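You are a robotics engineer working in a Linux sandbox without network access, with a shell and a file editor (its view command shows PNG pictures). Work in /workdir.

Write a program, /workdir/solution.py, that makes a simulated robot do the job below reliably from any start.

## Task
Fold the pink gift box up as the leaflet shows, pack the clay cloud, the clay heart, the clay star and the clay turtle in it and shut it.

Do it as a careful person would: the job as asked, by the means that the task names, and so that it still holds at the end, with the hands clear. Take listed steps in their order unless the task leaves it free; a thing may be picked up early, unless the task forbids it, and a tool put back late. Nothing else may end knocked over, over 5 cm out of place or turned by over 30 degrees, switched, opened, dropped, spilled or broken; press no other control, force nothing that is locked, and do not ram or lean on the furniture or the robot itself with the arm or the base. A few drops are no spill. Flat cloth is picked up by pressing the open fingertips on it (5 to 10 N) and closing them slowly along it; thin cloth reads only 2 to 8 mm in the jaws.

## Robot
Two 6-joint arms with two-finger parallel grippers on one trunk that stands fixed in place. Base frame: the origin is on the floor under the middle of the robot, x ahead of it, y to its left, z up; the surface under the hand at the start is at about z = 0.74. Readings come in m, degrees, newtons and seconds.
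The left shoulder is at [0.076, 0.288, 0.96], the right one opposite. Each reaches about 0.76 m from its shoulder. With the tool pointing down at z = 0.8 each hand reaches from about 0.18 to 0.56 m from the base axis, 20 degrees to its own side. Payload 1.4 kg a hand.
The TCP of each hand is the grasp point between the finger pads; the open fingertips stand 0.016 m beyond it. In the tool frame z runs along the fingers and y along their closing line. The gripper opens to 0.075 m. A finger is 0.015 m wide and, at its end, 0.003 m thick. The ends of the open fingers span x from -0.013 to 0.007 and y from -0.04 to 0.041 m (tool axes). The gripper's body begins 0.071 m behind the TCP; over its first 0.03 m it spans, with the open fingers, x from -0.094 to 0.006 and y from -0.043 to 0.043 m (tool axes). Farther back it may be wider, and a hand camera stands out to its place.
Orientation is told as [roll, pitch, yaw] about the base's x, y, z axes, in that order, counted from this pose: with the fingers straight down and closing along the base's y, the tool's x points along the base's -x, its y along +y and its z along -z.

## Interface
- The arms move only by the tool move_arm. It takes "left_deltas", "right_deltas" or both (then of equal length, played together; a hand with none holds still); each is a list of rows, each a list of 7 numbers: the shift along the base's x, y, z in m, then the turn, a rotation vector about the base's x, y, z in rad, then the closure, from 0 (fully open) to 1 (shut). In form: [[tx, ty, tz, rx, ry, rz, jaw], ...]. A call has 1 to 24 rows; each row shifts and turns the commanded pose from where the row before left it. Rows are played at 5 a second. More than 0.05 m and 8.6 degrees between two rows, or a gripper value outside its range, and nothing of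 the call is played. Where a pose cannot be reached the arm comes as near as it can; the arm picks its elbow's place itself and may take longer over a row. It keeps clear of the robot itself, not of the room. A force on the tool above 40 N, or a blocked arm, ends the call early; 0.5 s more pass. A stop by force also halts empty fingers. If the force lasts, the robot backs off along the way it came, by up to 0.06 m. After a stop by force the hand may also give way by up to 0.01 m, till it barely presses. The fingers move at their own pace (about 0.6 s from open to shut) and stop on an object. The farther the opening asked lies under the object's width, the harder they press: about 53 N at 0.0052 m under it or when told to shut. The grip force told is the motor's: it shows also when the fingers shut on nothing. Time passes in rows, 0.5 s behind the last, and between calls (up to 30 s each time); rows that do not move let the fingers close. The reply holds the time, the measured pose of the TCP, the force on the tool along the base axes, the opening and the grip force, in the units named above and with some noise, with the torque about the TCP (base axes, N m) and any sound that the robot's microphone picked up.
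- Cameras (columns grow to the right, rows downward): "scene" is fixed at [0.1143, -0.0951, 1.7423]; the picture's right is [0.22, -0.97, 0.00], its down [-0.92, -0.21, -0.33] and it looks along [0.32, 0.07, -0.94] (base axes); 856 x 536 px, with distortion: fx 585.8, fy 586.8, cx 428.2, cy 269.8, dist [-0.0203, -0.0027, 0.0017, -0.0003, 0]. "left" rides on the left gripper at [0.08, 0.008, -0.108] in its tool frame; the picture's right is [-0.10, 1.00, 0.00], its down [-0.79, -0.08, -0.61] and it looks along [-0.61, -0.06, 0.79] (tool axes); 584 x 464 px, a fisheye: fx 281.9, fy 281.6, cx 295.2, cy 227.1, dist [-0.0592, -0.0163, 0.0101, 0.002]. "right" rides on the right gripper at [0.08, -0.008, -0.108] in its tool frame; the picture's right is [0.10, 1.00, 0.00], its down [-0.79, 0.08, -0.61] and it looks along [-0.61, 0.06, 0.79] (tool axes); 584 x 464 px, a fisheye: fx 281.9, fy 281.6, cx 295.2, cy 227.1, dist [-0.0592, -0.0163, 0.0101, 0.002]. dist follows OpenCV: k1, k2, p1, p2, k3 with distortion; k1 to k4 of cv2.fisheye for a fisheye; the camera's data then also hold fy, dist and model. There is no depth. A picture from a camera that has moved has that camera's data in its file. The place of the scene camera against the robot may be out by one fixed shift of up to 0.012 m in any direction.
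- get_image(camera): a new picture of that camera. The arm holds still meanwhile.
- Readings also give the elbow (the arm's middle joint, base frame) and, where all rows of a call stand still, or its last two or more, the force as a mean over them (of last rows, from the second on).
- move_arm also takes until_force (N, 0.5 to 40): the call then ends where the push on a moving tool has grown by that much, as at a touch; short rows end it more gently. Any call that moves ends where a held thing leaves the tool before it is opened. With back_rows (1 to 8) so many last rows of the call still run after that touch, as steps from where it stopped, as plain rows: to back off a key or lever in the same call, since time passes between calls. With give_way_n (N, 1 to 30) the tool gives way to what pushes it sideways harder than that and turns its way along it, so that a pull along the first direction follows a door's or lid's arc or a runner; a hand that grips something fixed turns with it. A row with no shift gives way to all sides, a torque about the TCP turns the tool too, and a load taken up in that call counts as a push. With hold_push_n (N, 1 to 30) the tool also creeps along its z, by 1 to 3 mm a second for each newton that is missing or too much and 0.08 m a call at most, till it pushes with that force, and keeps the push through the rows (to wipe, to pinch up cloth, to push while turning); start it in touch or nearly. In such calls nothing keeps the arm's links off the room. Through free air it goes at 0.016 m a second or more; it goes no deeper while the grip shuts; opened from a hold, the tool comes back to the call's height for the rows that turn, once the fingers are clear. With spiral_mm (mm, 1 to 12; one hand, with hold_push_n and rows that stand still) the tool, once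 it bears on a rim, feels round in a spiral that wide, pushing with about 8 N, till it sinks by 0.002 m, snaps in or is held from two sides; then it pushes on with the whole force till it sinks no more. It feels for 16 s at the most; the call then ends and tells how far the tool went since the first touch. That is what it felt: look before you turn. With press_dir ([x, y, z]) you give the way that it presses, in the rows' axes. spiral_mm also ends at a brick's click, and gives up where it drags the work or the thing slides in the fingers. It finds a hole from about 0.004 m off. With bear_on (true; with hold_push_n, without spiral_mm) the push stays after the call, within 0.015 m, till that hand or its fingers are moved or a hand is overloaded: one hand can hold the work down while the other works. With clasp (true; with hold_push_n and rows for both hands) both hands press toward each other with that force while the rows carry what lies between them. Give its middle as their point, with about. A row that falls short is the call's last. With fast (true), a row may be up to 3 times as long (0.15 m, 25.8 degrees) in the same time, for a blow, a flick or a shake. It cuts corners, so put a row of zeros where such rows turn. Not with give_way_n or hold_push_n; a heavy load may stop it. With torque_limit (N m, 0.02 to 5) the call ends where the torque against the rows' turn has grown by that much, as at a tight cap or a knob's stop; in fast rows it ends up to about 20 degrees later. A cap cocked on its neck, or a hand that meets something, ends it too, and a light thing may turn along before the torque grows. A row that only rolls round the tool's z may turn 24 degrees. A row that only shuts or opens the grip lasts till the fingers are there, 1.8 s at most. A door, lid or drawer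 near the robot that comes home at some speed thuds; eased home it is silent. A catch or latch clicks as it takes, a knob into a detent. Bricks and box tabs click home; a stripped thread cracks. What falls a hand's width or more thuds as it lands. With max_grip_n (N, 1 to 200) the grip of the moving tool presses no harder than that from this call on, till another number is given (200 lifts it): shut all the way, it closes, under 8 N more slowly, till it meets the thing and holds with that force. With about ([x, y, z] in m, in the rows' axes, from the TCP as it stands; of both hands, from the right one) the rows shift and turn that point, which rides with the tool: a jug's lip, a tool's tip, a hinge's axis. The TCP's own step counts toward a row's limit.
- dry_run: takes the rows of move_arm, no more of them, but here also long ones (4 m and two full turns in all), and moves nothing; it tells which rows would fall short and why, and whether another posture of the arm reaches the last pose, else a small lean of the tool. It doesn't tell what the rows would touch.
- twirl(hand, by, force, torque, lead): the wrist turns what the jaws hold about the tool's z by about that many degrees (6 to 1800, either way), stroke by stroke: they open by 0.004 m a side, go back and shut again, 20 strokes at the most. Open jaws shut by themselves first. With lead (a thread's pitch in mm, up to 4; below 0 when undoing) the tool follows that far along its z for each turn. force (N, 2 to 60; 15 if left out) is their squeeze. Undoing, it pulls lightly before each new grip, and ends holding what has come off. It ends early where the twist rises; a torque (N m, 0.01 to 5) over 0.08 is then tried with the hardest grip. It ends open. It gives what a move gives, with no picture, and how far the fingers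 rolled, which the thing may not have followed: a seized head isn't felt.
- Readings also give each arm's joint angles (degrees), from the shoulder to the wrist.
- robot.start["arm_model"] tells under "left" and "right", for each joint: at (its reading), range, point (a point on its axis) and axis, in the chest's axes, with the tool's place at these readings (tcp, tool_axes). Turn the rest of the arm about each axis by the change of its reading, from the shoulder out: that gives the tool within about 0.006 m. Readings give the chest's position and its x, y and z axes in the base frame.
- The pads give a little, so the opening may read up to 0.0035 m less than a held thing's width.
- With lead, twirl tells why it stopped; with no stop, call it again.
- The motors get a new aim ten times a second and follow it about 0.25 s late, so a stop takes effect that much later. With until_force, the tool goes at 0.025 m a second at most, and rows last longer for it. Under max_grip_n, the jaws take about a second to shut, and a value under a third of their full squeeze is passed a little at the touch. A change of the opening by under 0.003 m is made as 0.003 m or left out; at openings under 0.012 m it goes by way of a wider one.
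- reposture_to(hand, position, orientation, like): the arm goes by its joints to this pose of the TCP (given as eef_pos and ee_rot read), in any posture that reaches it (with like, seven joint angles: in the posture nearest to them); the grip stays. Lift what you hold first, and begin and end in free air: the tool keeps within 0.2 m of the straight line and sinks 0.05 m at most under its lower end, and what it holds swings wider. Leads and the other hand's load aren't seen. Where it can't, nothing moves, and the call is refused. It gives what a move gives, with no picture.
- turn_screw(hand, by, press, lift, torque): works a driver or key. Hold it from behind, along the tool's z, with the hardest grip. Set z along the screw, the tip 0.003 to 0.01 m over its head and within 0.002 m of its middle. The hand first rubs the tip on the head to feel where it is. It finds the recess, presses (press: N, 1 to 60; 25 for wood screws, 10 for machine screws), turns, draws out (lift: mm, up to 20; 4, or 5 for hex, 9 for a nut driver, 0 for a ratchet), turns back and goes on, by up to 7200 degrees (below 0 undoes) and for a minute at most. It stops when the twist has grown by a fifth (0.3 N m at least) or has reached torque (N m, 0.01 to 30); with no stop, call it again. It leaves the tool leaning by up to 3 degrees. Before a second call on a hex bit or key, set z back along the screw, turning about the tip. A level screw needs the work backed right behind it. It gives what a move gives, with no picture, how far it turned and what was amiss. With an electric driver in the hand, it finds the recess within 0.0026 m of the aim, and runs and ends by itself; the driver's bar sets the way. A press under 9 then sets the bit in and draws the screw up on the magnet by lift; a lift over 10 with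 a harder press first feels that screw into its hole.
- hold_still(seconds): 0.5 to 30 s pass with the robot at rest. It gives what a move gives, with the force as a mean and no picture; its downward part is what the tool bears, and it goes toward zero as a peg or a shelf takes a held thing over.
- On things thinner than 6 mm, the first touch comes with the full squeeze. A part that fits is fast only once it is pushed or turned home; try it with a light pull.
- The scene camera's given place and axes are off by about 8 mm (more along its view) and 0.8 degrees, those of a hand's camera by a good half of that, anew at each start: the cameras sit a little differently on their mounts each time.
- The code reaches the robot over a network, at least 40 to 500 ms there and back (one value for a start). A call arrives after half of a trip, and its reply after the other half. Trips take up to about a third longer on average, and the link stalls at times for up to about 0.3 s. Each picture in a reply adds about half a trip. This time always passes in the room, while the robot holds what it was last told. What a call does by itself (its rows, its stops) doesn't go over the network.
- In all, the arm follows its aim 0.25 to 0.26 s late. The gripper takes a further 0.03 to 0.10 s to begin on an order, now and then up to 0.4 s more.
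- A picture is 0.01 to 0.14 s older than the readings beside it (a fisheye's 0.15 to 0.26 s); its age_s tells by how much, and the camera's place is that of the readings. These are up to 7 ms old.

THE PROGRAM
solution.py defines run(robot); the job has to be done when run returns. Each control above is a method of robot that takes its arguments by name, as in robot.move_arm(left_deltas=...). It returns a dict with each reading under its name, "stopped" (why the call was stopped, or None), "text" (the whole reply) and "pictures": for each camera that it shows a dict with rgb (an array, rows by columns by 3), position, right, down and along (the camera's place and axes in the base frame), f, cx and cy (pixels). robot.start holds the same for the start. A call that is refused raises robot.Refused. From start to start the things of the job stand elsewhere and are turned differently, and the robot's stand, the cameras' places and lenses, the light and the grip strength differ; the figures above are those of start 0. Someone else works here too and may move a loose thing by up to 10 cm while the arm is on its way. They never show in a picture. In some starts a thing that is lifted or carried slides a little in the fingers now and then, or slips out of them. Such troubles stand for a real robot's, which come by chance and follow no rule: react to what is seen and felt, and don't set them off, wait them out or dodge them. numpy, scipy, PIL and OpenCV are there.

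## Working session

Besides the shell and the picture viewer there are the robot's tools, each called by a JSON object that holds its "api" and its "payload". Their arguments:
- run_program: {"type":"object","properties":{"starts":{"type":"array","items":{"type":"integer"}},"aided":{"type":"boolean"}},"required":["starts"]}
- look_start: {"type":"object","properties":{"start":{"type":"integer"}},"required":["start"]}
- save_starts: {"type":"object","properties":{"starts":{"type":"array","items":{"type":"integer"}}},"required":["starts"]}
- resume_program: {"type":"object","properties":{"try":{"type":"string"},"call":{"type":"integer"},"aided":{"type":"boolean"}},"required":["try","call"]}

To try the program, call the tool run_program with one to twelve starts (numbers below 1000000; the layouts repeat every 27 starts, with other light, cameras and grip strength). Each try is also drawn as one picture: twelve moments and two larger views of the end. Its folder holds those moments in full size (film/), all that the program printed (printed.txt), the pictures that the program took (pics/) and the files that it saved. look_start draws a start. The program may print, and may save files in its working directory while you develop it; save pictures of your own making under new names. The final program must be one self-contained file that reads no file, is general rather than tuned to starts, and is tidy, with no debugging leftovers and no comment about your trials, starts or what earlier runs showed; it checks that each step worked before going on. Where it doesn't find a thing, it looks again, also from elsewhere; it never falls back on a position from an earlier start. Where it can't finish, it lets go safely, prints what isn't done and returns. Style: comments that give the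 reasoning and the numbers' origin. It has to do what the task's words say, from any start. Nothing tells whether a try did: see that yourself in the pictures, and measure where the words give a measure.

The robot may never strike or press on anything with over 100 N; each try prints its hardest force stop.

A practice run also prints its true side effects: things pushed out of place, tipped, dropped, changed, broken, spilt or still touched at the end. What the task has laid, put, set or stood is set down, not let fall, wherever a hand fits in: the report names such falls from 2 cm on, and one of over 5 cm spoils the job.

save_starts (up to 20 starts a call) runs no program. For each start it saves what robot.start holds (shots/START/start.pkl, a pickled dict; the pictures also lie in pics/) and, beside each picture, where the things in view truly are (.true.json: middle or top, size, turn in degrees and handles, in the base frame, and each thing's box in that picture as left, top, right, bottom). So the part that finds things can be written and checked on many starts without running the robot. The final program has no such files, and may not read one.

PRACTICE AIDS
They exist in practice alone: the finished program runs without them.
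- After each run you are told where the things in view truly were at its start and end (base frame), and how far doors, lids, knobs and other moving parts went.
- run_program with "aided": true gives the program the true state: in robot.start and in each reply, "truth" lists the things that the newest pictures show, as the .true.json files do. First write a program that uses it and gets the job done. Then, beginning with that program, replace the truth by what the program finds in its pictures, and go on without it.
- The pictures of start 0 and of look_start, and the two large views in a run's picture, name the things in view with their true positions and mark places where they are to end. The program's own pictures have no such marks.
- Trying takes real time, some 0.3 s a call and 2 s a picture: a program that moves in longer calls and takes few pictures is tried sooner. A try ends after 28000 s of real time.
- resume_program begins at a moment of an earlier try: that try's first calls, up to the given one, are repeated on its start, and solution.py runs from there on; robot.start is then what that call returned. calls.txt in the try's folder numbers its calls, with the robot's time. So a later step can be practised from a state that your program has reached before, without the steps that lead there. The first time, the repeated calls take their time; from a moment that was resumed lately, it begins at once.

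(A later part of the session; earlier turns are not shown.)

```bash
cd /workdir; ls; cmp solution.py old/solution_082.py && echo same; ls runs | tail -20; wc -l solution.py src/*
```

```text
MUJOCO_LOG.TXT
__pycache__
dev
old
pics
runs
shots
solution.py
src
start0
same
081_start111
081_start112
081_start204
081_start205
081_start211
081_start212
081_start76
081_start98
082_start218
082_start219
082_start220
082_start221
082_start224
082_start230
082_start231
082_start233
082_start236
082_start237
082_start239
082_start240
  2753 solution.py
   196 src/a_base.py
   149 src/b_card.py
   323 src/c_arm.py
   530 src/d_sight.py
   515 src/e_work.py
   599 src/f_steps.py
   441 src/g_job.py
  5506 total
```

```bash
cd /workdir
ls runs/082_start219 runs/082_start219/film; cat runs/082_start219/printed.txt | head -60; echo; cat runs/082_start224/printed.txt | head -60; echo; cat runs/082_start239/printed.txt
```

```text
runs/082_start219:
calls.txt
film
film.png
pics
printed.txt
solution.py

runs/082_start219/film:
00_0s.png
01_42s.png
02_115s.png
03_181s.png
04_285s.png
05_439s.png
06_644s.png
07_794s.png
08_959s.png
09_1126s.png
10_1354s.png
11_1484s.png
Trouble in raising the right side: the card does not look as it should
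Trouble in folding 1 ears: the left hand has no hold of the card
Trouble in folding 1 ears: the left hand has no hold of the card
Trouble in folding 1 ears: the left hand has no hold of the card
Trouble in folding 1 ears: the left hand has no hold of the card
Trouble in folding 1 ears: the left hand has no hold of the card
Trouble in folding 1 ears: the left hand has no hold of the card
Trouble in folding 1 ears: the left hand has no hold of the card
Not done: folding 1 ears, and what follows it.

Trouble in rolling the front over: the tabs have not clicked
Trouble in rolling the front over: the tabs have not clicked
Trouble in rolling the front over: the inner wall is not down
Trouble in rolling the front over: the tabs have not clicked
Trouble in rolling the front over: the inner wall is not down
Trouble in rolling the front over: the tabs have not clicked
Trouble in rolling the front over: the inner wall is not down
Not done: rolling the front over, and what follows it.

Trouble in packing the star: the star is not in the left hand
The box is folded, packed and shut.
```

```bash
cd /workdir; cat src/f_steps.py
```

```text
# ---------------------------------------------------------------------------
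# The leaflet's steps
# ---------------------------------------------------------------------------
PROP = 58  # degrees by which the flat blank is tilted at first
PROPPED = 20  # a side that rests at this angle props the blank up far enough
SCOOPED = 15  # and at this one it lets a finger get under it
SQUEEZE = 10.5  # N against its cut edge meanwhile
BACK = kept(90 - 22)  # where the back wall rests; led by the lid's far end, it lags by 22 degrees
DWELL = 7  # s; a crease takes about this long to keep what it can of a fold


def ray(degrees):
    """In crease axes: the way that a panel points at this angle."""
    sin, cos = sincos(degrees)
    return np.array([cos, 0, sin])


class Stance:
    """Poses of a hand whose jaws open across a crease of the floor, in the card's axes."""

    def __init__(self, name, facing, lean, along=0.0):
        self.name, self.axes = name, PANELS[name].axes
        self.facing, self.lean, self.along = facing, lean, along

    def aim(self, place, rise, finger=0.0, force=(0, 0, 0), opening=None):
        """Puts a fingertip at a place in the crease's axes; the hand rises from it at this angle.

        finger: -1 for the outer finger, 1 for the inner one, 0 for the middle between them.
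        """
        sin, cos = sincos(self.lean)
        z = self.facing * LEFT * sin - ray(rise) * cos
        x = -self.facing * LEFT * cos - ray(rise) * sin
        y = np.cross(z, x)
        # A leaning finger touches with its corner on the camera's side.
        point = TIP + [0.006 * (self.lean > 0), finger * (opening or 0) / 2 * (y @ ray(rise + 90)), 0]
        tool = pose(np.column_stack([x, y, z]), place + self.along * LEFT) @ shift(-point)
        return Aim(tool, force, point, opening).within(self.axes)

    def at_edge(self, angle, force=(0, 0, 0), off=(0, 0, 0)):
        """The outer finger against a side's cut edge, with the blank tilted about the opposite side's crease."""
        place = 0.2045 * ray(angle) - 0.153 * AHEAD - CARD / 2 * ray(angle + 90)
        return self.aim(place + off, 80 + 0.3 * angle, -1, force, 0.025)

    def lifting(self, angle, squeeze):
        """Friction on the edge holds half of the squeeze; the far crease yields to 1.5 N there."""
        return self.at_edge(angle, np.interp(angle, [0, 13], [-3, 1.5]) * ray(angle + 90) - squeeze * ray(angle))


def propped(shape, name, angle):
    """The blank tilted up about a side's crease, while that side stays on the table."""
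    return shape.bent({name: angle}).at(hinge(PANELS[name].crease, PANELS[name].axis, -angle))


WIDE, NARROW = 0.065, 0.016  # the opening before and after a back ear is brought over the back


def treading(way, opening, height=0.0, newtons=0.0):
    """The hand that is to pinch a back ear, with its inner fingertip on the back wall below that grip."""
    tool = way.tools[2]
    inward = -np.sign(tool[1, 1] * PANELS[way.name].crease[1]) * LEFT
    corner = TIP + (0.006 if tool[2, 0] < 0 else -0.009) * AHEAD  # the lower one
    spot = apply(tool, corner + NARROW / 2 * inward) * [1, 1, 0] + (CARD + height) * UP
    point = corner + opening / 2 * inward
    return Aim(shift(spot - apply(tool, point)) @ tool, -newtons * UP, point, opening)


# Rolling the front over, step by step: the front's angle, that of rim and inner wall together, how far out on the
# inner wall the inner fingertip is (mm), how the hand rises from it, and the opening (mm; 0 puts the outer finger
# against the front). The front comes up till it meets the ears. Rim and inner wall have equally strong creases 7 mm
# apart; the rim's is to yield first, so the finger keeps near it and then slides down the inner wall, pulling at it.
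CURL = [(32, 0, 20, 58, 22), (50, 0, 20, 63, 34), (65, 0, 22, 68, 40), (78, 4, 26, 70, 40), (88, 12, 30, 70, 44),
        (89, 32, 30, 68, 58), (89, 52, 28, 66, 68), (89, 70, 22, 64, 68), (88, 86, 19, 62, 64), (87, 102, 21, 62, 52),
        (87, 118, 25, 64, 0), (87, 134, 30, 70, 0)]


def curl_steps(front, turned):
    """A wall that was rolled over before has sprung back to a hook, which the open jaws take from above."""
    if turned < 60:
        return CURL
    # The front stays upright only if the tabs stand on the floor.
    if front > 78:
        return CURL[-1:]
    out = np.interp(turned, [70, 105], [28, 45])
    return [(front, turned, out, 62, 70), ((front + 90) / 2, turned + 10, 0.8 * out, 62, 66),
            *(step for step in CURL if step[1] > min(turned + 10, 100))]


def curl(stance, front, turned, out, rise, opening):
    place = (0.051 * ray(front) + 0.007 * ray(front + min(0.85 * turned, 90)) + out / 1000 * ray(front + turned)
             - CARD / 2 * ray(front + turned + 90) + 0.003 * max(0, 1 - turned / 90) * AHEAD)
    touching = (CARD / 2 - place @ ray(front - 90)) / sincos(rise + 90 - front)[0]
    return stance.aim(place, rise, 1, opening=opening / 1000 or touching)


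def lid_at(shape, swing):
    """As the lid is pushed, the back wall goes first, till it meets the ears."""
    lid = max(shape.angles["lid"], swing - 88)
    return shape.bent({"back": swing - lid, "lid": lid})


# The lid is shut with the jaws as a fork over the bend between lid and flap. One fingertip bears on the lid, and the
# other finger's pad lies flat on the flap, which is thus bent by just 180 degrees less the hand's slant to the lid.
SLANT = 68
INSIDE = 169  # at this swing the flap is 14 mm inside the box, and the finger on it is just over the rim
ALONE = 116  # from this swing of back and lid together, the table's friction can hold the box


def fork(stance, shape, swing, opening, out=0.042, slant=SLANT):
    """The fingertip on the lid is so far from the bend. Early on, the finger's pad carries the lid's end."""
    rise = max(swing, ALONE) - slant
    lid = inverse(stance.axes) @ lid_at(shape, swing).axes("lid")
    out -= max(0, rise - swing) / 4000  # while the flap points at the hand's body
    place = apply(lid, np.array([0.1535, 0, -CARD / 2])) - out * ray(max(swing, rise))
    # Either crease takes 0.26 N m at most, 0.12 m from the fork. A push along the lid turns that force downward.
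    force = np.interp(swing - shape.angles["back"] - shape.angles["lid"], [0, 55, 68], [0, 1.5, 2.2])
    push = np.interp(swing, [ALONE, 140, 180], [4, 1.8, 0]) * (opening < OPEN)
    return stance.aim(place, rise, -1, force * lid[:3, 2] - push * lid[:3, 0], opening)


class Folder(Worker):
    def plan_first_side(self, name, held, slides):
        shape, ways = self.shape(), []
        # The crease lags 9 degrees behind the finger, and the blank's weight takes 6 of those that it keeps.
        keeps = shape.angles[held] if shape.angles[held] >= PROPPED else kept(PROP - 9)
        first = 2 * (shape.angles[held] >= PROPPED)  # a side that has kept a fold props the blank without a lift
        high, low = propped(shape, held, PROP), propped(shape, held, min(keeps - 6, 17))
        shapes = [shape, high, low, low, shape.bent({name: 55, held: keeps})]
        for arm, facing, lean, slant, twist in itertools.product(
                self.arms, (1, -1), (0, 15), (14, 26, 38), (0, 12, 24)):
            stance, grip = Stance(name, facing, lean), pinch(name, 0, 0.026, -facing * slant, -facing)
            loads = [stance.lifting(angle, SQUEEZE) for angle in (0, PROP)]
            taking = low.bent({name: max(twist, shape.angles[name])}).frames[name] @ grip
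            taking = shift(apply(low.frames[name] @ grip, TIP) - apply(taking, TIP)) @ taking
            tools = [loads[0].tool, loads[1].tool, backed(taking, HOVER), taking, shapes[-1].frames[name] @ grip]
            ways.append(Way(arm, tools[first:], shapes[first:], [0.025, 0.025, 0.06, 0.06, 0.003][first:], NAMES,
                            twist / 200, name=name, held=held, stance=stance, loads=loads[first:] + [Aim(taking)]))
        spot = PANELS[held].crease[:2] + 0.014 * PANELS[held].outward[:2]
        # The steps that follow need the lid to point away from the robot, so a blank that lies crosswise is turned now.
        return self.choose(ways, self.presses([spot], [propped(shape, held, 0), high, low][first:], 14), slides,
                           heading=np.interp(self.fickle, [0.3, 0.4], [60, 180]))

    def first_side(self):
        """Nothing stands up yet to be gripped, and no finger gets under the flat card.

        So one hand holds a side down, and the other lifts the whole blank by the opposite cut edge, till that side's
        crease keeps it propped up. Then it pinches the raised side in the air.
        """
        pairs = [pair for pair in (SIDES, SIDES[::-1]) if self.card.angles[pair[0]] < self.card.angles[pair[1]] + 6]
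        slides = self.any_slides()
        plan = self.best_of(lambda pair: self.plan_first_side(*pair, slides), pairs)
        self.bring(plan)
        way, helper = plan.way, plan.helper
        arm, low, flat = way.arm, way.shapes[-2], self.card.angles[way.held] < PROPPED
        self.park(*self.arms)
        if flat:
            self.hover(arm, way.stance.at_edge(0, off=(0.02, 0, 0.025)).tool, 0.025)
        self.press(helper)
        # If the finger slips, the edge has mostly kept a little height, and the next lift gets under it.
        if flat and not any(self.prop_up(way, helper.arm) for _ in range(3)):
            raise Trouble("the blank slips off the finger")
        self.believe(self.card.bent({way.held: way.shapes[-1].angles[way.held]}))
        self.travel(arm, self.card.frame @ way.tools[-3], OPEN, card=low.at(self.card.frame @ low.frame))
        self.move({arm: self.on_card(way.tools[-2])})
        self.clamp(arm)
        self.lift_off(helper.arm)
        self.move({arm: self.on_card(Aim(way.tools[-1], -2 * UP))})
        self.fold_side(arm, way.name, 55)

    def prop_up(self, way, helper):
        """One lift by the cut edge; tells whether the finger has kept it to the top."""
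        def edge(*where, **more):
            return self.on_card(way.stance.at_edge(*where, **more))

        arm, hold, rest = way.arm, helper.aim, way.shapes[2].angles[way.held]
        lifts = [self.on_card(way.stance.lifting(angle, SQUEEZE)) for angle in np.linspace(0, PROP, 9)]
        self.move({arm: edge(0, off=(0.016, 0, 0.015))})
        # The fingertip has to meet the edge at its very foot, so it stays pressed on the table till it is there.
        self.move({arm: [edge(0, (0, 0, -down), (0.008, 0, 0)) for down in (0, 6)]}, step=0.005)
        bracing = hold.pushing(hold.force - 0.3 * lifts[0].force * [1, 1, 0])
        self.move({arm: edge(0, (-SQUEEZE, 0, -6)), helper: bracing}, step=0.004, rest=1)
        for part, angle in ((lifts[:4], 3 / 8 * PROP), (lifts[4:], PROP)):
            self.move({arm: part}, step=0.006)
            if norm(apply(arm.tool, arm.point) - apply(arm.aim.tool, arm.point)) > 0.03:
                self.move({arm: [edge(angle, off=(0, 0, 0.015)), edge(angle, off=(0.03, 0, 0.015))], helper: hold})
                return False
        self.wait(DWELL)
        self.move({arm: [edge(PROP - 14, -4 * ray(PROP - 14)), edge(rest + 8), edge(rest + 8, off=(0.02, 0, 0.012))],
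                   helper: hold})
        return True

    def fold_side(self, arm, name, now):
        """Folds a pinched side far over, so that it rests upright; the table bears the floor."""
        self.believe(self.card.bent({name: now}))
        grip = inverse(self.card.frames[name]) @ arm.aim.tool
        self.holder = Way(arm, np.eye(4), [self.shape()], wall=name, grip=grip)
        self.park(self.other(arm))
        top, deepest, rest = 141, 152, 90
        shapes = [self.shape().bent({name: angle}) for angle in (now, rest, 115, top)]
        # The hand's body can go no lower than to the top angle, but a side that leans out lifts its ears into the
        # rim's way. So the jaws open a little, and the upper fingertip presses on till the edge is on the lower one.
        axes = PANELS[name].axes
        out = apply(inverse(axes) @ grip, TIP + np.outer([-0.009, 0.006], AHEAD))[:, 0].min()
        opening = CARD + (0.051 - out) * sincos(deepest - top)[0]
        lower = out * (ray(deepest) - ray(top)) + (opening - CARD) / 2 * ray(top + 90)
        tools = [shape.frames[name] @ grip for shape in shapes]
        push = axes[:3, :3] @ (24 * ray(deepest + 104))
        pressing = Aim(shift(axes[:3, :3] @ lower) @ tools[-1], push, opening=opening)
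        # Where there is no room for the whole push, a part of it will do.
        ways = [Way(arm, tools, shapes, 0.003, NAMES, cost, wall=name, grip=grip, loads=loads, give=0.17)
                for loads, cost in (([pressing], 0), ([], 0.7))]
        self.bring(self.choose(ways, slides=self.slides(ways[:1])))

        def aims(first, last, down):
            return [Aim(self.card.bent({name: angle}).frames[name] @ grip, -down * UP, opening=0)
                    for angle in np.linspace(first, last, 9)[1:]]

        self.move({arm: aims(now, top, 3)})
        # An arm that yields too far to the push is stopped as blocked; then it pushes less.
        for share in (1, 0.6, 0.3):
            with contextlib.suppress(Trouble):
                self.loosely(arm, self.on_card(pressing.pushing(share * push)), step=0.003, rest=2)
                break
        self.wait(DWELL)
        back = aims(top, rest, 1)
        self.loosely(arm, back[0], step=0.004, rest=2)
        self.move({arm: back[1:] + aims(rest, rest, 0)[:1]}, step=0.016)
        self.check_grip(arm)
        # On the way its ears have borne on the flat front and back, and stand a little outward now.
        ears = {ear: -10 for ear in FOLDS if PANELS[ear].parent == name and self.card.angles[ear] < 30}
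        self.believe(self.card.bent({name: rest} | ears), 0.008)

    def pinch_ways(self, name, grips, paths, costs=None, twisted=False, touches=()):
        """Each grip on a panel with each path of shapes. If twisted, the hand comes turned as for the second shape."""
        ways = []
        for shapes, cost in zip(paths, costs or [0] * len(paths)):
            frames = np.array([shape.frames[name] for shape in shapes])
            result = {fold: angle for fold, angle in shapes[-1].angles.items() if angle != self.card.angles[fold]}
            for grip in grips:
                tools = frames @ grip
                if twisted:
                    tools[0] = shift(apply(tools[0], TIP) - apply(tools[1], TIP)) @ tools[1]
                tools = [backed(tools[0], HOVER), *tools, backed(tools[-1], HOVER)]
                openings = [AROUND] * 2 + [0.003] * (len(shapes) - 1) + [0.03]
                ways += [Way(arm, tools, [shapes[0], *shapes, shapes[-1]], openings, [name, *touches], cost, name=name,
                             grip=grip, twisted=twisted, lifted=None, ushered=False, result=result)
                         for arm in self.arms]
        return ways

    def tilting(self, ways, lifted):
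        """A panel that lies on the table is tilted up past the lower finger; the hand waits far enough back."""
< truncated lines 253-363 >
...3: folds whichever of these ears is the easiest to get at."""
        shape, slides = self.shape(), self.any_slides()

        def plan(name):
            # The back wall jams on ears that stand out; the front is rolled over them with more force.
            now, top = shape.angles[name], 152 if "back" in name else 142
            outer = np.sign(PANELS[name].axis[1] * -PANELS[name].crease[1])  # which way the ear's top edge lies
            grips = [pinch(name, 0, 0.04, outer * slant, outer * flip)
                     for slant, flip in ((90, 1), (102, 1), (114, 1), (78, 1), (66, 1), (62, -1), (50, -1))]
            side, ushered = PANELS[name].parent, name in BACK_EARS and now < 12
            # The hand may come turned, which spares its wrist; to tread on the back it leans inward as well.
            starts = itertools.product((22, 34), (10, 5)) if ushered else [(now + twist, 0) for twist in (0, 15, 28)]
            paths, costs = [], []
            for first, lean in starts:
                paths.append([shape, shape.bent({name: first, side: 90 + lean} if lean else {name: first}),
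                              *(shape.bent({name: angle}) for angle in (max(first, 60), 105, top, kept(top)))])
                costs.append((first - 22) / 200 + (10 - lean) / 30 if ushered else (first - now) / 200)
            ways = self.pinch_ways(name, grips, paths, costs, twisted=True)
            for way in ways if ushered else ():
                entry = treading(way, WIDE).tool
                way.tools, way.ushered = np.array([backed(entry, 0.075), entry, *way.tools[2:]]), True
                way.openings, way.touches = [WIDE, WIDE, *way.openings[2:]], [name, "back", "lid", "floor"]
            return self.plan_crease(ways, [wall for wall in SIDES if wall != side], slides)

        self.crease(self.best_of(plan, names))

    def raise_front(self):
        """Step 4. The hand on a side lifts the blank's front end, so that the other can pinch the front by a corner."""
        shape = self.shape()
        shapes = [shape.bent({"front": angle}).at(hinge(np.array([0.33, 0, 0]), LEFT, pitch))
                  for angle, pitch in ((shape.angles["front"], 9), (30, 5), (55, 0), (78, 0), (kept(72), 0))]
        grips = [pinch("front", 0.054 * s, 0.032, slant * s, flip)
                 for s in (1, -1) for slant in (30, 38, 46, 54) for flip in (1, -1)]
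        ways = self.pinch_ways("front", grips, [shapes], touches=["rim", "inner"])
        # The held side and the arm yield, so that the corner hangs some 0.035 m low; that takes 5 degrees more.
        self.crease(self.plan_crease(self.tilting(ways, shape.at(hinge(np.array([0.33, 0, 0]), LEFT, 9 + 5))), SIDES))

    def front(self):
        """Step 5: rim and inner wall roll over the ears, and the tabs click."""
        shape, ways = self.shape(), []
        up = shape.bent({"front": 85})
        over = shape.bent({"front": 88, "rim": 90, "inner": 90})
        turned = shape.angles["rim"] + shape.angles["inner"]
        steps = curl_steps(shape.angles["front"], turned)
        for arm, facing, lean, along in itertools.product(self.arms, (1, -1), (0, 14, 26), (-0.02, 0, 0.02)):
            stance = Stance("front", facing, lean, along)
            aims = [curl(stance, *steps[0]).within(shift(-0.04 * AHEAD if turned < 60 else 0.04 * UP)),
                    *(curl(stance, *CURL[n]) for n in (4, 8, -1)),
                    stance.aim(0.004 * UP, 90, opening=0.009)]
            ways.append(Way(arm, [aim.tool for aim in aims], [shape, up, up, over, over],
                            [aim.opening for aim in aims], NAMES, abs(along) + lean / 400, stance=stance))
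        spots = list(itertools.product((0.02, 0.04), (-0.025, 0.025)))
        plan = self.choose(ways, self.presses(spots, [shape], 20), self.any_slides())
        way, helper, arm, stance = plan.way, plan.helper, plan.way.arm, plan.way.stance
        self.bring(plan)
        self.let_go()
        self.park(arm)
        self.press(helper)
        self.hover(arm, way.tools[0], way.openings[0])
        force = np.zeros(3)
        self.believe(self.card.bent({"front": kept(85)}))
        for step in steps:
            force = self.steer(arm, self.on_card(curl(stance, *step)), force)
        self.lock(arm, stance)

    def lock(self, arm, stance):
        """Squeezes the rolled wall together and presses its tabs into their slots."""
        def wall(inward, height, down=0, opening=0):
            return self.on_card(stance.aim(np.array([-inward, 0, height]), 90, 0, -down * UP, opening))

        # The tabs have to ride over the floor, and friction locks them unless the finger is at the inner wall's foot.
        self.loosely(arm, [self.on_card(stance.aim(np.array([-0.026, 0, 0.005]), 90, 1, -down * UP, 0.029))
                           for down in (9, 0)], step=0.005)
        arm.wanted_opening = 0
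        self.loosely(arm, arm.aim, rest=5, max_grip_n=40)
        self.loosely(arm, wall(0.0035, 0.005), step=0.005, rest=2)
        # Front, ear and inner wall read 8.5 mm together.
        if not 0.007 < arm.opening < 0.012 or apply(arm.tool, TIP)[2] > TABLE + 0.02:
            raise Trouble("the inner wall is not down")
        # The soft arm has gone to where the wall really is.
        felt = (arm.tool - arm.aim.tool)[:3, 3] @ self.card.frame[:3, 0]
        self.believe(self.card.at(self.card.frame @ shift(felt * AHEAD)))
        # Sliding down with a light grip, the pads draw the tabs into the slots; without that the wall springs back.
        loose = arm.opening + 0.003
        for _ in range(3):
            self.loosely(arm, wall(0.0035, 0.005, 0, loose), rest=2)
            self.loosely(arm, wall(0.0035, 0.017, 0, loose), rest=1)
            self.loosely(arm, wall(0.0035, 0.017), rest=6, max_grip_n=13)
            self.loosely(arm, [wall(0.0035, 0.003, down) for down in (24, 24, 5)], step=0.005)
            if self.locked:
                break
        self.loosely(arm, wall(0.0035, 0.004, 0, 0.02), rest=3)
        self.believe(self.card.bent(dict.fromkeys(TRAY, 90)), doubt=4)
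        # The rim still slopes up to its inner crease; that ridge is pressed level.
        for inward in (0.0055, 0.008, 0.003):
            self.move({arm: wall(inward, 0.085, opening=arm.wanted_opening)})
            self.jaws(arm, 0)
            if arm.opening > 0.003:
                raise Trouble("the wall has come up with the hand")
            self.move({arm: wall(inward, 0.07)})
            self.settle(arm)
            self.move({arm: [wall(inward, 0.052, down) for down in (0, 8, 15, 22)]}, step=0.005, rest=2)
            self.lift_off(arm)
            if self.locked:
                break
        else:
            raise Trouble("the tabs have not clicked")
        # The hand on the floor is close to the back ears, and the next step depends on these.
        helper = self.other(arm)
        self.lift_off(helper)
        self.believe(self.card.bent(dict.fromkeys(BACK_EARS, 86)), 0.003, BACK_EARS, 10)
        self.park(arm)
        self.travel(helper, backed(helper.aim.tool, 0.06), OPEN)
        self.look(helper)

    def back(self):
        """Step 6. The hand on the front wall tilts the tray, so that the other can pinch the lid's far end."""
        shape = self.shape()
        flat = shape.angles["back"] + shape.angles["lid"] < 15
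        start = shape.at(hinge(np.array([-0.083, 0, 0]), -LEFT, 15)) if flat else shape
        shapes = [start] + [shape.bent({"back": angle}) for angle in (26, 60, 90, BACK)]
        grips = [pinch("flap", along, 0.012, slant, flip) for along in (-0.03, 0.03)
                 for slant in (-75, -55, -35, -15, 15, 35, 55, 75) for flip in (1, -1)]
        ways = self.pinch_ways("flap", grips, [shapes], touches=["lid"])
        self.crease(self.plan_crease(self.tilting(ways, start) if flat else ways, ["front"]))

    def wing(self, name):
        """Step 7. A wing that rests short of square lands on a side's top edge, so it is folded far over."""
        shape, now, top = self.shape(), self.card.angles[name], 158
        end = PANELS[name].axis[0]  # along the crease, which way the lid's end lies
        # Only at the wing's outer corner is there room for a finger inside so deep a fold.
        grips = [pinch(name, -end * 0.04, out, -end * slant, -end)
                 for out, slant in ((0.034, 70), (0.033, 62), (0.031, 52), (0.029, 42))]
        paths, costs = [], []
        # The pinch also leads the springy lid, so that the wrist can reach the whole way; led far down, it stays down.
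        for first, last in itertools.product((-12, 0, 18, 36), repeat=2):
            steps = [(now, 0), (now + 8, 0), (now + 20, first), (85, (first + last) / 2), (top, last), (kept(top), 0)]
            # Deep in the fold the hand's body brushes the flat flap, which gives way.
            paths.append([shape.bent({"flap": shape.angles["flap"] - 25 * (angle == top), name: angle,
                                      "back": shape.angles["back"] + more}) for angle, more in steps])
            costs.append(sum(max(more / 800, -more / 120) for more in (first, last)))
        ways = self.pinch_ways(name, grips, paths, costs, twisted=True, touches=["lid", "flap"])
        self.crease(self.plan_crease(ways, ["front"]), ["back", "lid"])

    def flap(self):
        """Step 7. The flap is left well short of square, as only its spring against the inner wall holds the lid."""
        shape, now, back, top = self.shape(), self.card.angles["flap"], self.card.angles["back"], 127
        grips = [pinch("flap", along, 0.025, slant, flip) for along in (-0.02, 0, 0.02)
                 for slant in (-38, -28, -15, 0, 15, 28, 38) for flip in (1, -1)]
        paths, costs = [], []
        for first, last in itertools.product((back, back + 18, back + 36), (BACK - 7, BACK - 14)):
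            steps = [(now, back), (now + 8, back), (now + 20, first), (70, (first + last) / 2), (top, last),
                     (kept(top), min(back, BACK))]
            # Deep in the fold the hand's body may brush the wings, which give way.
            paths.append([shape.bent({"flap": angle, "back": swing} | {wing: 80 for wing in WINGS if angle == top})
                          for angle, swing in steps])
            costs.append((first - back) / 800 + (BACK - 7 - last) / 60)
        ways = self.pinch_ways("flap", grips, paths, costs, twisted=True)
        self.crease(self.plan_crease(ways, ["front"]), ["back", "lid", *WINGS])

    def shut(self):
        """Step 8. One hand holds the front wall till the lid is well past upright; the other does the rest alone."""
        shape = self.shape()
        first = min(shape.angles["back"] + shape.angles["lid"], INSIDE - 9)
        closing, wedged = max(first, ALONE), 0.041
        swings = [first - 8, first, *np.maximum(first, [70, 95, ALONE, 140]), INSIDE, 180]
        shapes = [lid_at(shape, max(swing, first)) for swing in swings]
        ways = []
        for arm, facing, lean, along in itertools.product(self.arms, (1, -1), (0, 12, 24, 36), (-0.02, 0.02)):
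            stance = Stance("back", facing, lean, along)
            aims = [fork(stance, shape, swing, wedged if swing > closing else OPEN) for swing in swings[:-1]]
            aims.append(fork(stance, shape, 180, OPEN, slant=94))
            ways.append(Way(arm, [aim.tool for aim in aims], shapes, [aim.opening for aim in aims], NAMES,
                            lean / 300, stance=stance))
        plan = self.choose(ways, self.wall_grips(["front"], shapes[:5]) if first < ALONE else (), self.any_slides())
        arm, stance = plan.way.arm, plan.way.stance

        def lead(swing, opening, out=0.042, more=0.0):
            """Pushes the lid to this swing, with some more force; gives how far the fingertip lags."""
            aim = self.on_card(fork(stance, shape, swing, opening, out))
            onward = lid_at(self.card, swing).axes("lid")[:3, 2]
            self.loosely(arm, Aim(aim.tool, aim.force + more * onward, aim.point), step=0.008)
            return (apply(aim.tool, aim.point) - apply(arm.tool, aim.point)) @ onward

        self.bring(plan)
        if plan.helper:
            self.move({self.holder.arm: self.holder.arm.aim.pushing(-3 * UP)})
        else:
            self.let_go()
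            self.park(self.other(arm))
        self.hover(arm, backed(plan.way.tools[0], 0.02), OPEN)
        raising = [self.on_card(fork(stance, shape, swing, OPEN)) for swing in np.linspace(first - 8, closing, 12)]
        self.move({arm: raising}, max_grip_n=12)
        # On a lid that lags, the fork would bend the flap so far that it could never hold the lid.
        if lead(closing, OPEN) > 0.009:
            raise Trouble("the lid does not come along")
        self.loosely(arm, self.on_card(fork(stance, shape, closing, wedged)), step=0.004)
        arm.wanted_opening = 0.034
        self.loosely(arm, arm.aim, rest=4)
        self.believe(lid_at(shape, closing).at(self.card.frame))
        self.let_go()
        self.park(self.other(arm))
        more = 0
        for swing in [*np.linspace(closing, INSIDE, 7), INSIDE]:
            # With the pad flat on the flap, the opening tells how deep the bend is in the fork.
            opening = arm.opening
            if opening < arm.wanted_opening + 0.001:
                raise Trouble("the lid's end is not in the fork")
            out = (opening - 0.75 * CARD) / sincos(SLANT)[0]
            # The squeeze also turns the lid back, and the arm yields to that by some 4 mm for each N.
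            more = np.clip(more + lead(swing, opening, out, more) / 0.005, 0, 5)
        # The jaws open ahead of the hand's turn, which lifts the one finger over the rim; else they would cant.
        leaving = [self.on_card(fork(stance, shape, INSIDE + lower, min(OPEN, opening + wider), out, slant))
                   for lower, wider, slant in ((1, 0.004, SLANT), (2, 0.011, 74), (4, 0.02, 84), (7, 0.03, 90))]
        self.loosely(arm, leaving, step=0.004)
        down = self.on_card(fork(stance, shape, 180, OPEN, out, 94))
        self.loosely(arm, [down, down.pushing(-7 * UP)], step=0.006, rest=2)
        self.wait(DWELL)
        self.lift_off(arm)
        self.check_lid()

    def press_lid(self):
        """A lid that stands ajar with its flap inside is pressed home."""
        shape = self.shape()
        way = self.choose(self.presses([(-0.045, -0.02), (-0.045, 0.02)], [lid_at(shape, 180)], 14, 0.054),
                          slides=()).way
        way.tools = shift(0.03 * UP) @ way.tools
        self.park(self.other(way.arm))
        self.press(way)
        self.wait(DWELL)
        self.lift_off(way.arm)
        self.check_lid()

    def check_lid(self):
        """From straight above, an open tray looks much like a shut box; so it is looked at from all round."""
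        self.believe(self.card.bent({"back": 88, "lid": 90, "flap": 88}), 0.005, ["back", "lid"], 30)
        self.look_round()
```

View /workdir/runs/082_start219/film.png

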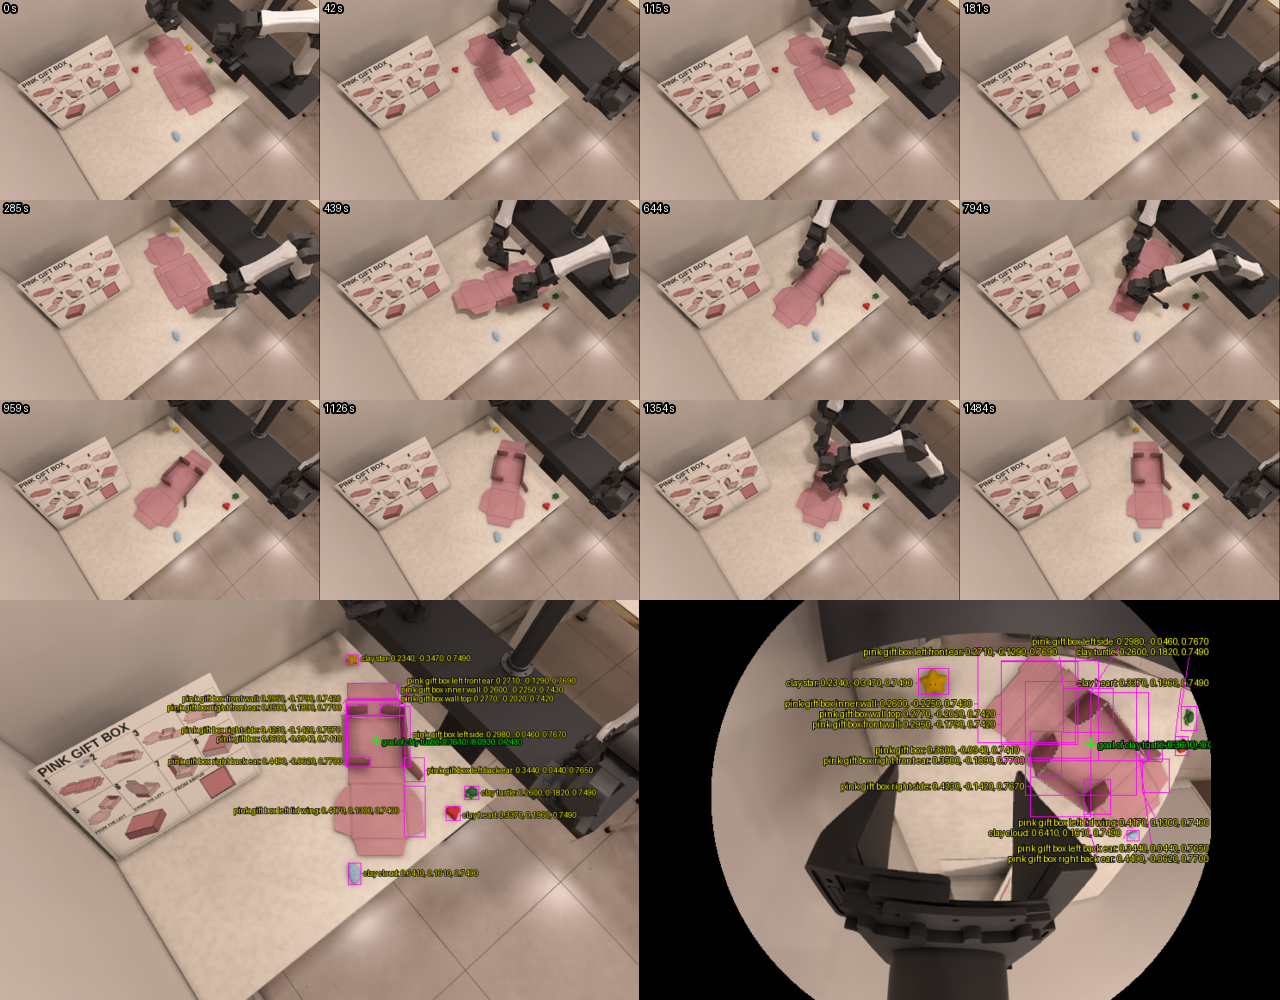

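```bash
cd /workdir; sed -n 250,366p src/f_steps.py; grep -n "RESTS" src/*.py; wc -l runs/082_start219/calls.txt; ls runs/082_start219/pics | grep png | tr '\n' ' '
```

```text
    def tilting(self, ways, lifted):
        """A panel that lies on the table is tilted up past the lower finger; the hand waits far enough back."""
        rising, fit = [self.shape().toward(lifted, share) for share in np.linspace(0, 1, 12)], []
        for way, distance in itertools.product(ways, (HOVER, 0.06, 0.075)):
            waiting = backed(way.tools[1], distance)
            if not way.lifted and min(shape.clearance(hand_balls(OPEN, waiting)) for shape in rising) > 0.01:
                way.tools, way.lifted = np.array([waiting, *way.tools[1:]]), lifted
                fit.append(way)
        return fit

    def follow(self, way, shapes, **options):
        """Leads the pinched panel through these shapes; the holding hand keeps the floor on the table."""
        fine = [a.toward(b, share) for a, b in zip(shapes, shapes[1:]) for share in (0.25, 0.5, 0.75, 1)]
        self.move({way.arm: [self.on_card(shape.frames[way.name] @ way.grip) for shape in fine]} | self.holding(fine),
                  **options)
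        self.check_grip(way.arm)

    def holding(self, shapes):
        """The path of the holding hand, if there is one."""
        holder = self.holder
        if not holder:
            return {}
        aims = [Aim(shape.frames[holder.wall] @ holder.actual, -3 * UP * (shape.frame[2, 2] > 0.999))
                for shape in shapes]
        return {holder.arm: [self.on_card(aim) for aim in aims]}

    def pinch_first(self, way):
        """Takes a panel between the fingers; gives the shapes that it is to go through from there."""
        arm, holder, shape = way.arm, self.holder, self.shape()
        if holder:
            self.move({holder.arm: holder.arm.aim.pushing(-3 * UP)})
        self.hover(arm, way.tools[0], OPEN if way.lifted else way.openings[0])
        if holder:
            # The look may have shifted the card as believed; the holding hand is not to drag it after.
            holder.actual = inverse(self.card.frames[holder.wall]) @ holder.arm.aim.tool
        if way.lifted:
            # A panel that lies on the table is got at by tilting the card with the holding hand.
            self.move(self.holding([shape.toward(way.lifted, share) for share in (0.25, 0.5, 0.75, 1)]))
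        if way.ushered:
            self.usher(way)
        else:
            self.move({arm: [self.on_card(tool) for tool in way.tools[:2]]})
            self.settle(arm, 0.003)
        self.clamp(arm, self.on_card(way.tools[1 + way.twisted]))
        return way.shapes[1 + way.twisted:-1]

    def usher(self, way):
        """The flat back has sprung up beside its ear, and from 5 degrees on its edge stops the ear.

        So the inner finger treads the back down, while the outer one brings the ear over it.
        """
        def tread(*details):
            return self.on_card(treading(way, *details))

        self.move({way.arm: [self.on_card(way.tools[0]), tread(WIDE, 0.02)]})
        self.settle(way.arm, 0.003)
        self.loosely(way.arm, [tread(WIDE, 0.005), tread(WIDE, 0, 5)], step=0.006, rest=1)
        self.loosely(way.arm, [tread(opening, 0, 5) for opening in np.linspace(WIDE, NARROW, 4)[1:]], step=0.003)
        self.loosely(way.arm, self.on_card(way.tools[2]), step=0.006)

    def plan_crease(self, ways, walls, slides=None):
        shapes = ways[0].lifted and [ways[0].lifted, *ways[0].shapes[1:]]
        return self.choose(ways, self.wall_grips(walls, shapes), slides or self.any_slides())

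    def crease(self, plan, strained=()):
        """Pinches a panel, leads it through its path, dwells at the last but one shape and lets it go at the last."""
        way = plan.way
        self.bring(plan)
        shapes = self.pinch_first(way)
        self.follow(way, shapes[:-1], step=0.016)
        if norm(apply(way.arm.tool, TIP) - apply(way.arm.aim.tool, TIP)) > 0.03:
            raise Trouble(f"the {way.name} does not come along")
        self.wait(DWELL)
        self.follow(way, shapes[-2:], step=0.022)
        self.open_and_leave(way.arm)
        self.believe(self.card.bent(way.result), 0.005, strained)
        self.look(way.arm)

    def scoop(self, name):
        """This side has kept enough of a fold for a finger to get under it, just above the table."""
        shape, axes, ways = self.shape(), PANELS[name].axes, []
        edge = 0.051 * ray(shape.angles[name])
        for pitch in (35, 45, 55):
            depth = np.clip((edge[2] - 0.005) / sincos(pitch)[0], 0.014, 0.025)
            tips = edge - depth * ray(pitch) + (AROUND / 2 - 0.002) * ray(pitch + 90)
            grips = [pinch(name, 0, 0.051 - depth, slant, np.sign(slant)) for slant in (-38, -28, -18, 18, 28, 38)]
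            path = [shape, shape.bent({name: pitch}), shape.bent({name: 55})]
            for way in self.pinch_ways(name, grips, [path], [10 * (0.025 - depth)], twisted=True):
                under = shift(apply(axes, tips) - apply(way.tools[1], TIP)) @ way.tools[1]
                way.tools = np.array([shift(0.025 * axes[:3, 0]) @ backed(under, 0.035), under, *way.tools[2:]])
                ways.append(way)
        plan = self.plan_crease(ways, [side for side in SIDES if self.card.angles[side] > 45])
        way = plan.way
        self.bring(plan)
        if not plan.helper:
            self.park(self.other(way.arm))
        self.follow(way, self.pinch_first(way))
        self.move({way.arm: way.arm.aim.pushing(-3 * UP)})
        self.let_go()
        self.fold_side(way.arm, name, 55)

    def side(self, name):
        """Step 2. A side that already stands part way up is pinched like a wall."""
        shape = self.shape()
        if shape.angles[name] <= 35:
            return self.scoop(name)
        plan = self.choose(self.wall_grips([name], [shape, shape.bent({name: 135})]), slides=self.any_slides())
        self.bring(plan)
        self.take(plan.way)
        self.fold_side(plan.way.arm, name, shape.angles[name])

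    def ears(self, names):
        """Step 3: folds whichever of these ears is the easiest to get at."""
        shape, slides = self.shape(), self.any_slides()

        def plan(name):
src/d_sight.py:21:RESTS = {("front", "rim", "inner"): [(0, 0, 0), (22, 0, 0), (45, 0, 0), (45, 30, 20), (55, 60, 55), (90, 85, 95)],
src/d_sight.py:23:RESTS |= {(name,): [-8, 15, 40, 65, 88] for name in FOLDS if name not in sum(RESTS, ())}
src/d_sight.py:347:        for names, rests in RESTS.items():
629 runs/082_start219/calls.txt
000_left.png 000_right.png 000_scene.png 004_scene.png 007_left.png 011_left.png 015_left.png 019_left.png 022_left.png 026_left.png 032_right.png 036_right.png 040_right.png 043_right.png 047_right.png 051_right.png 056_right.png 067_right.png 073_left.png 091_left.png 096_right.png 115_right.png 119_right.png 129_right.png 133_right.png 147_right.png 151_left.png 165_left.png 173_left.png 177_right.png 187_scene.png 190_left.png 194_right.png 202_left.png 205_right.png 212_scene.png 215_left.png 219_right.png 226_left.png 229_right.png 266_right.png 279_scene.png 282_left.png 286_right.png 291_left.png 300_right.png 328_left.png 336_right.png 348_right.png 361_right.png 367_left.png 379_left.png 390_left.png 399_right.png 413_right.png 424_right.png 430_left.png 448_scene.png 451_left.png 455_right.png 460_right.png 467_left.png 487_scene.png 490_left.png 494_right.png 499_right.png 506_left.png 524_scene.png 527_left.png 531_right.png 536_right.png 543_left.png 561_scene.png 564_left.png 568_right.png 573_right.png 580_left.png 599_scene.png 602_left.png 606_right.png 611_right.png 618_left.png 638_scene.png 641_left.png 645_right.png 650_right.png 657_left.png 678_scene.png 681_left.png 685_right.png 
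```

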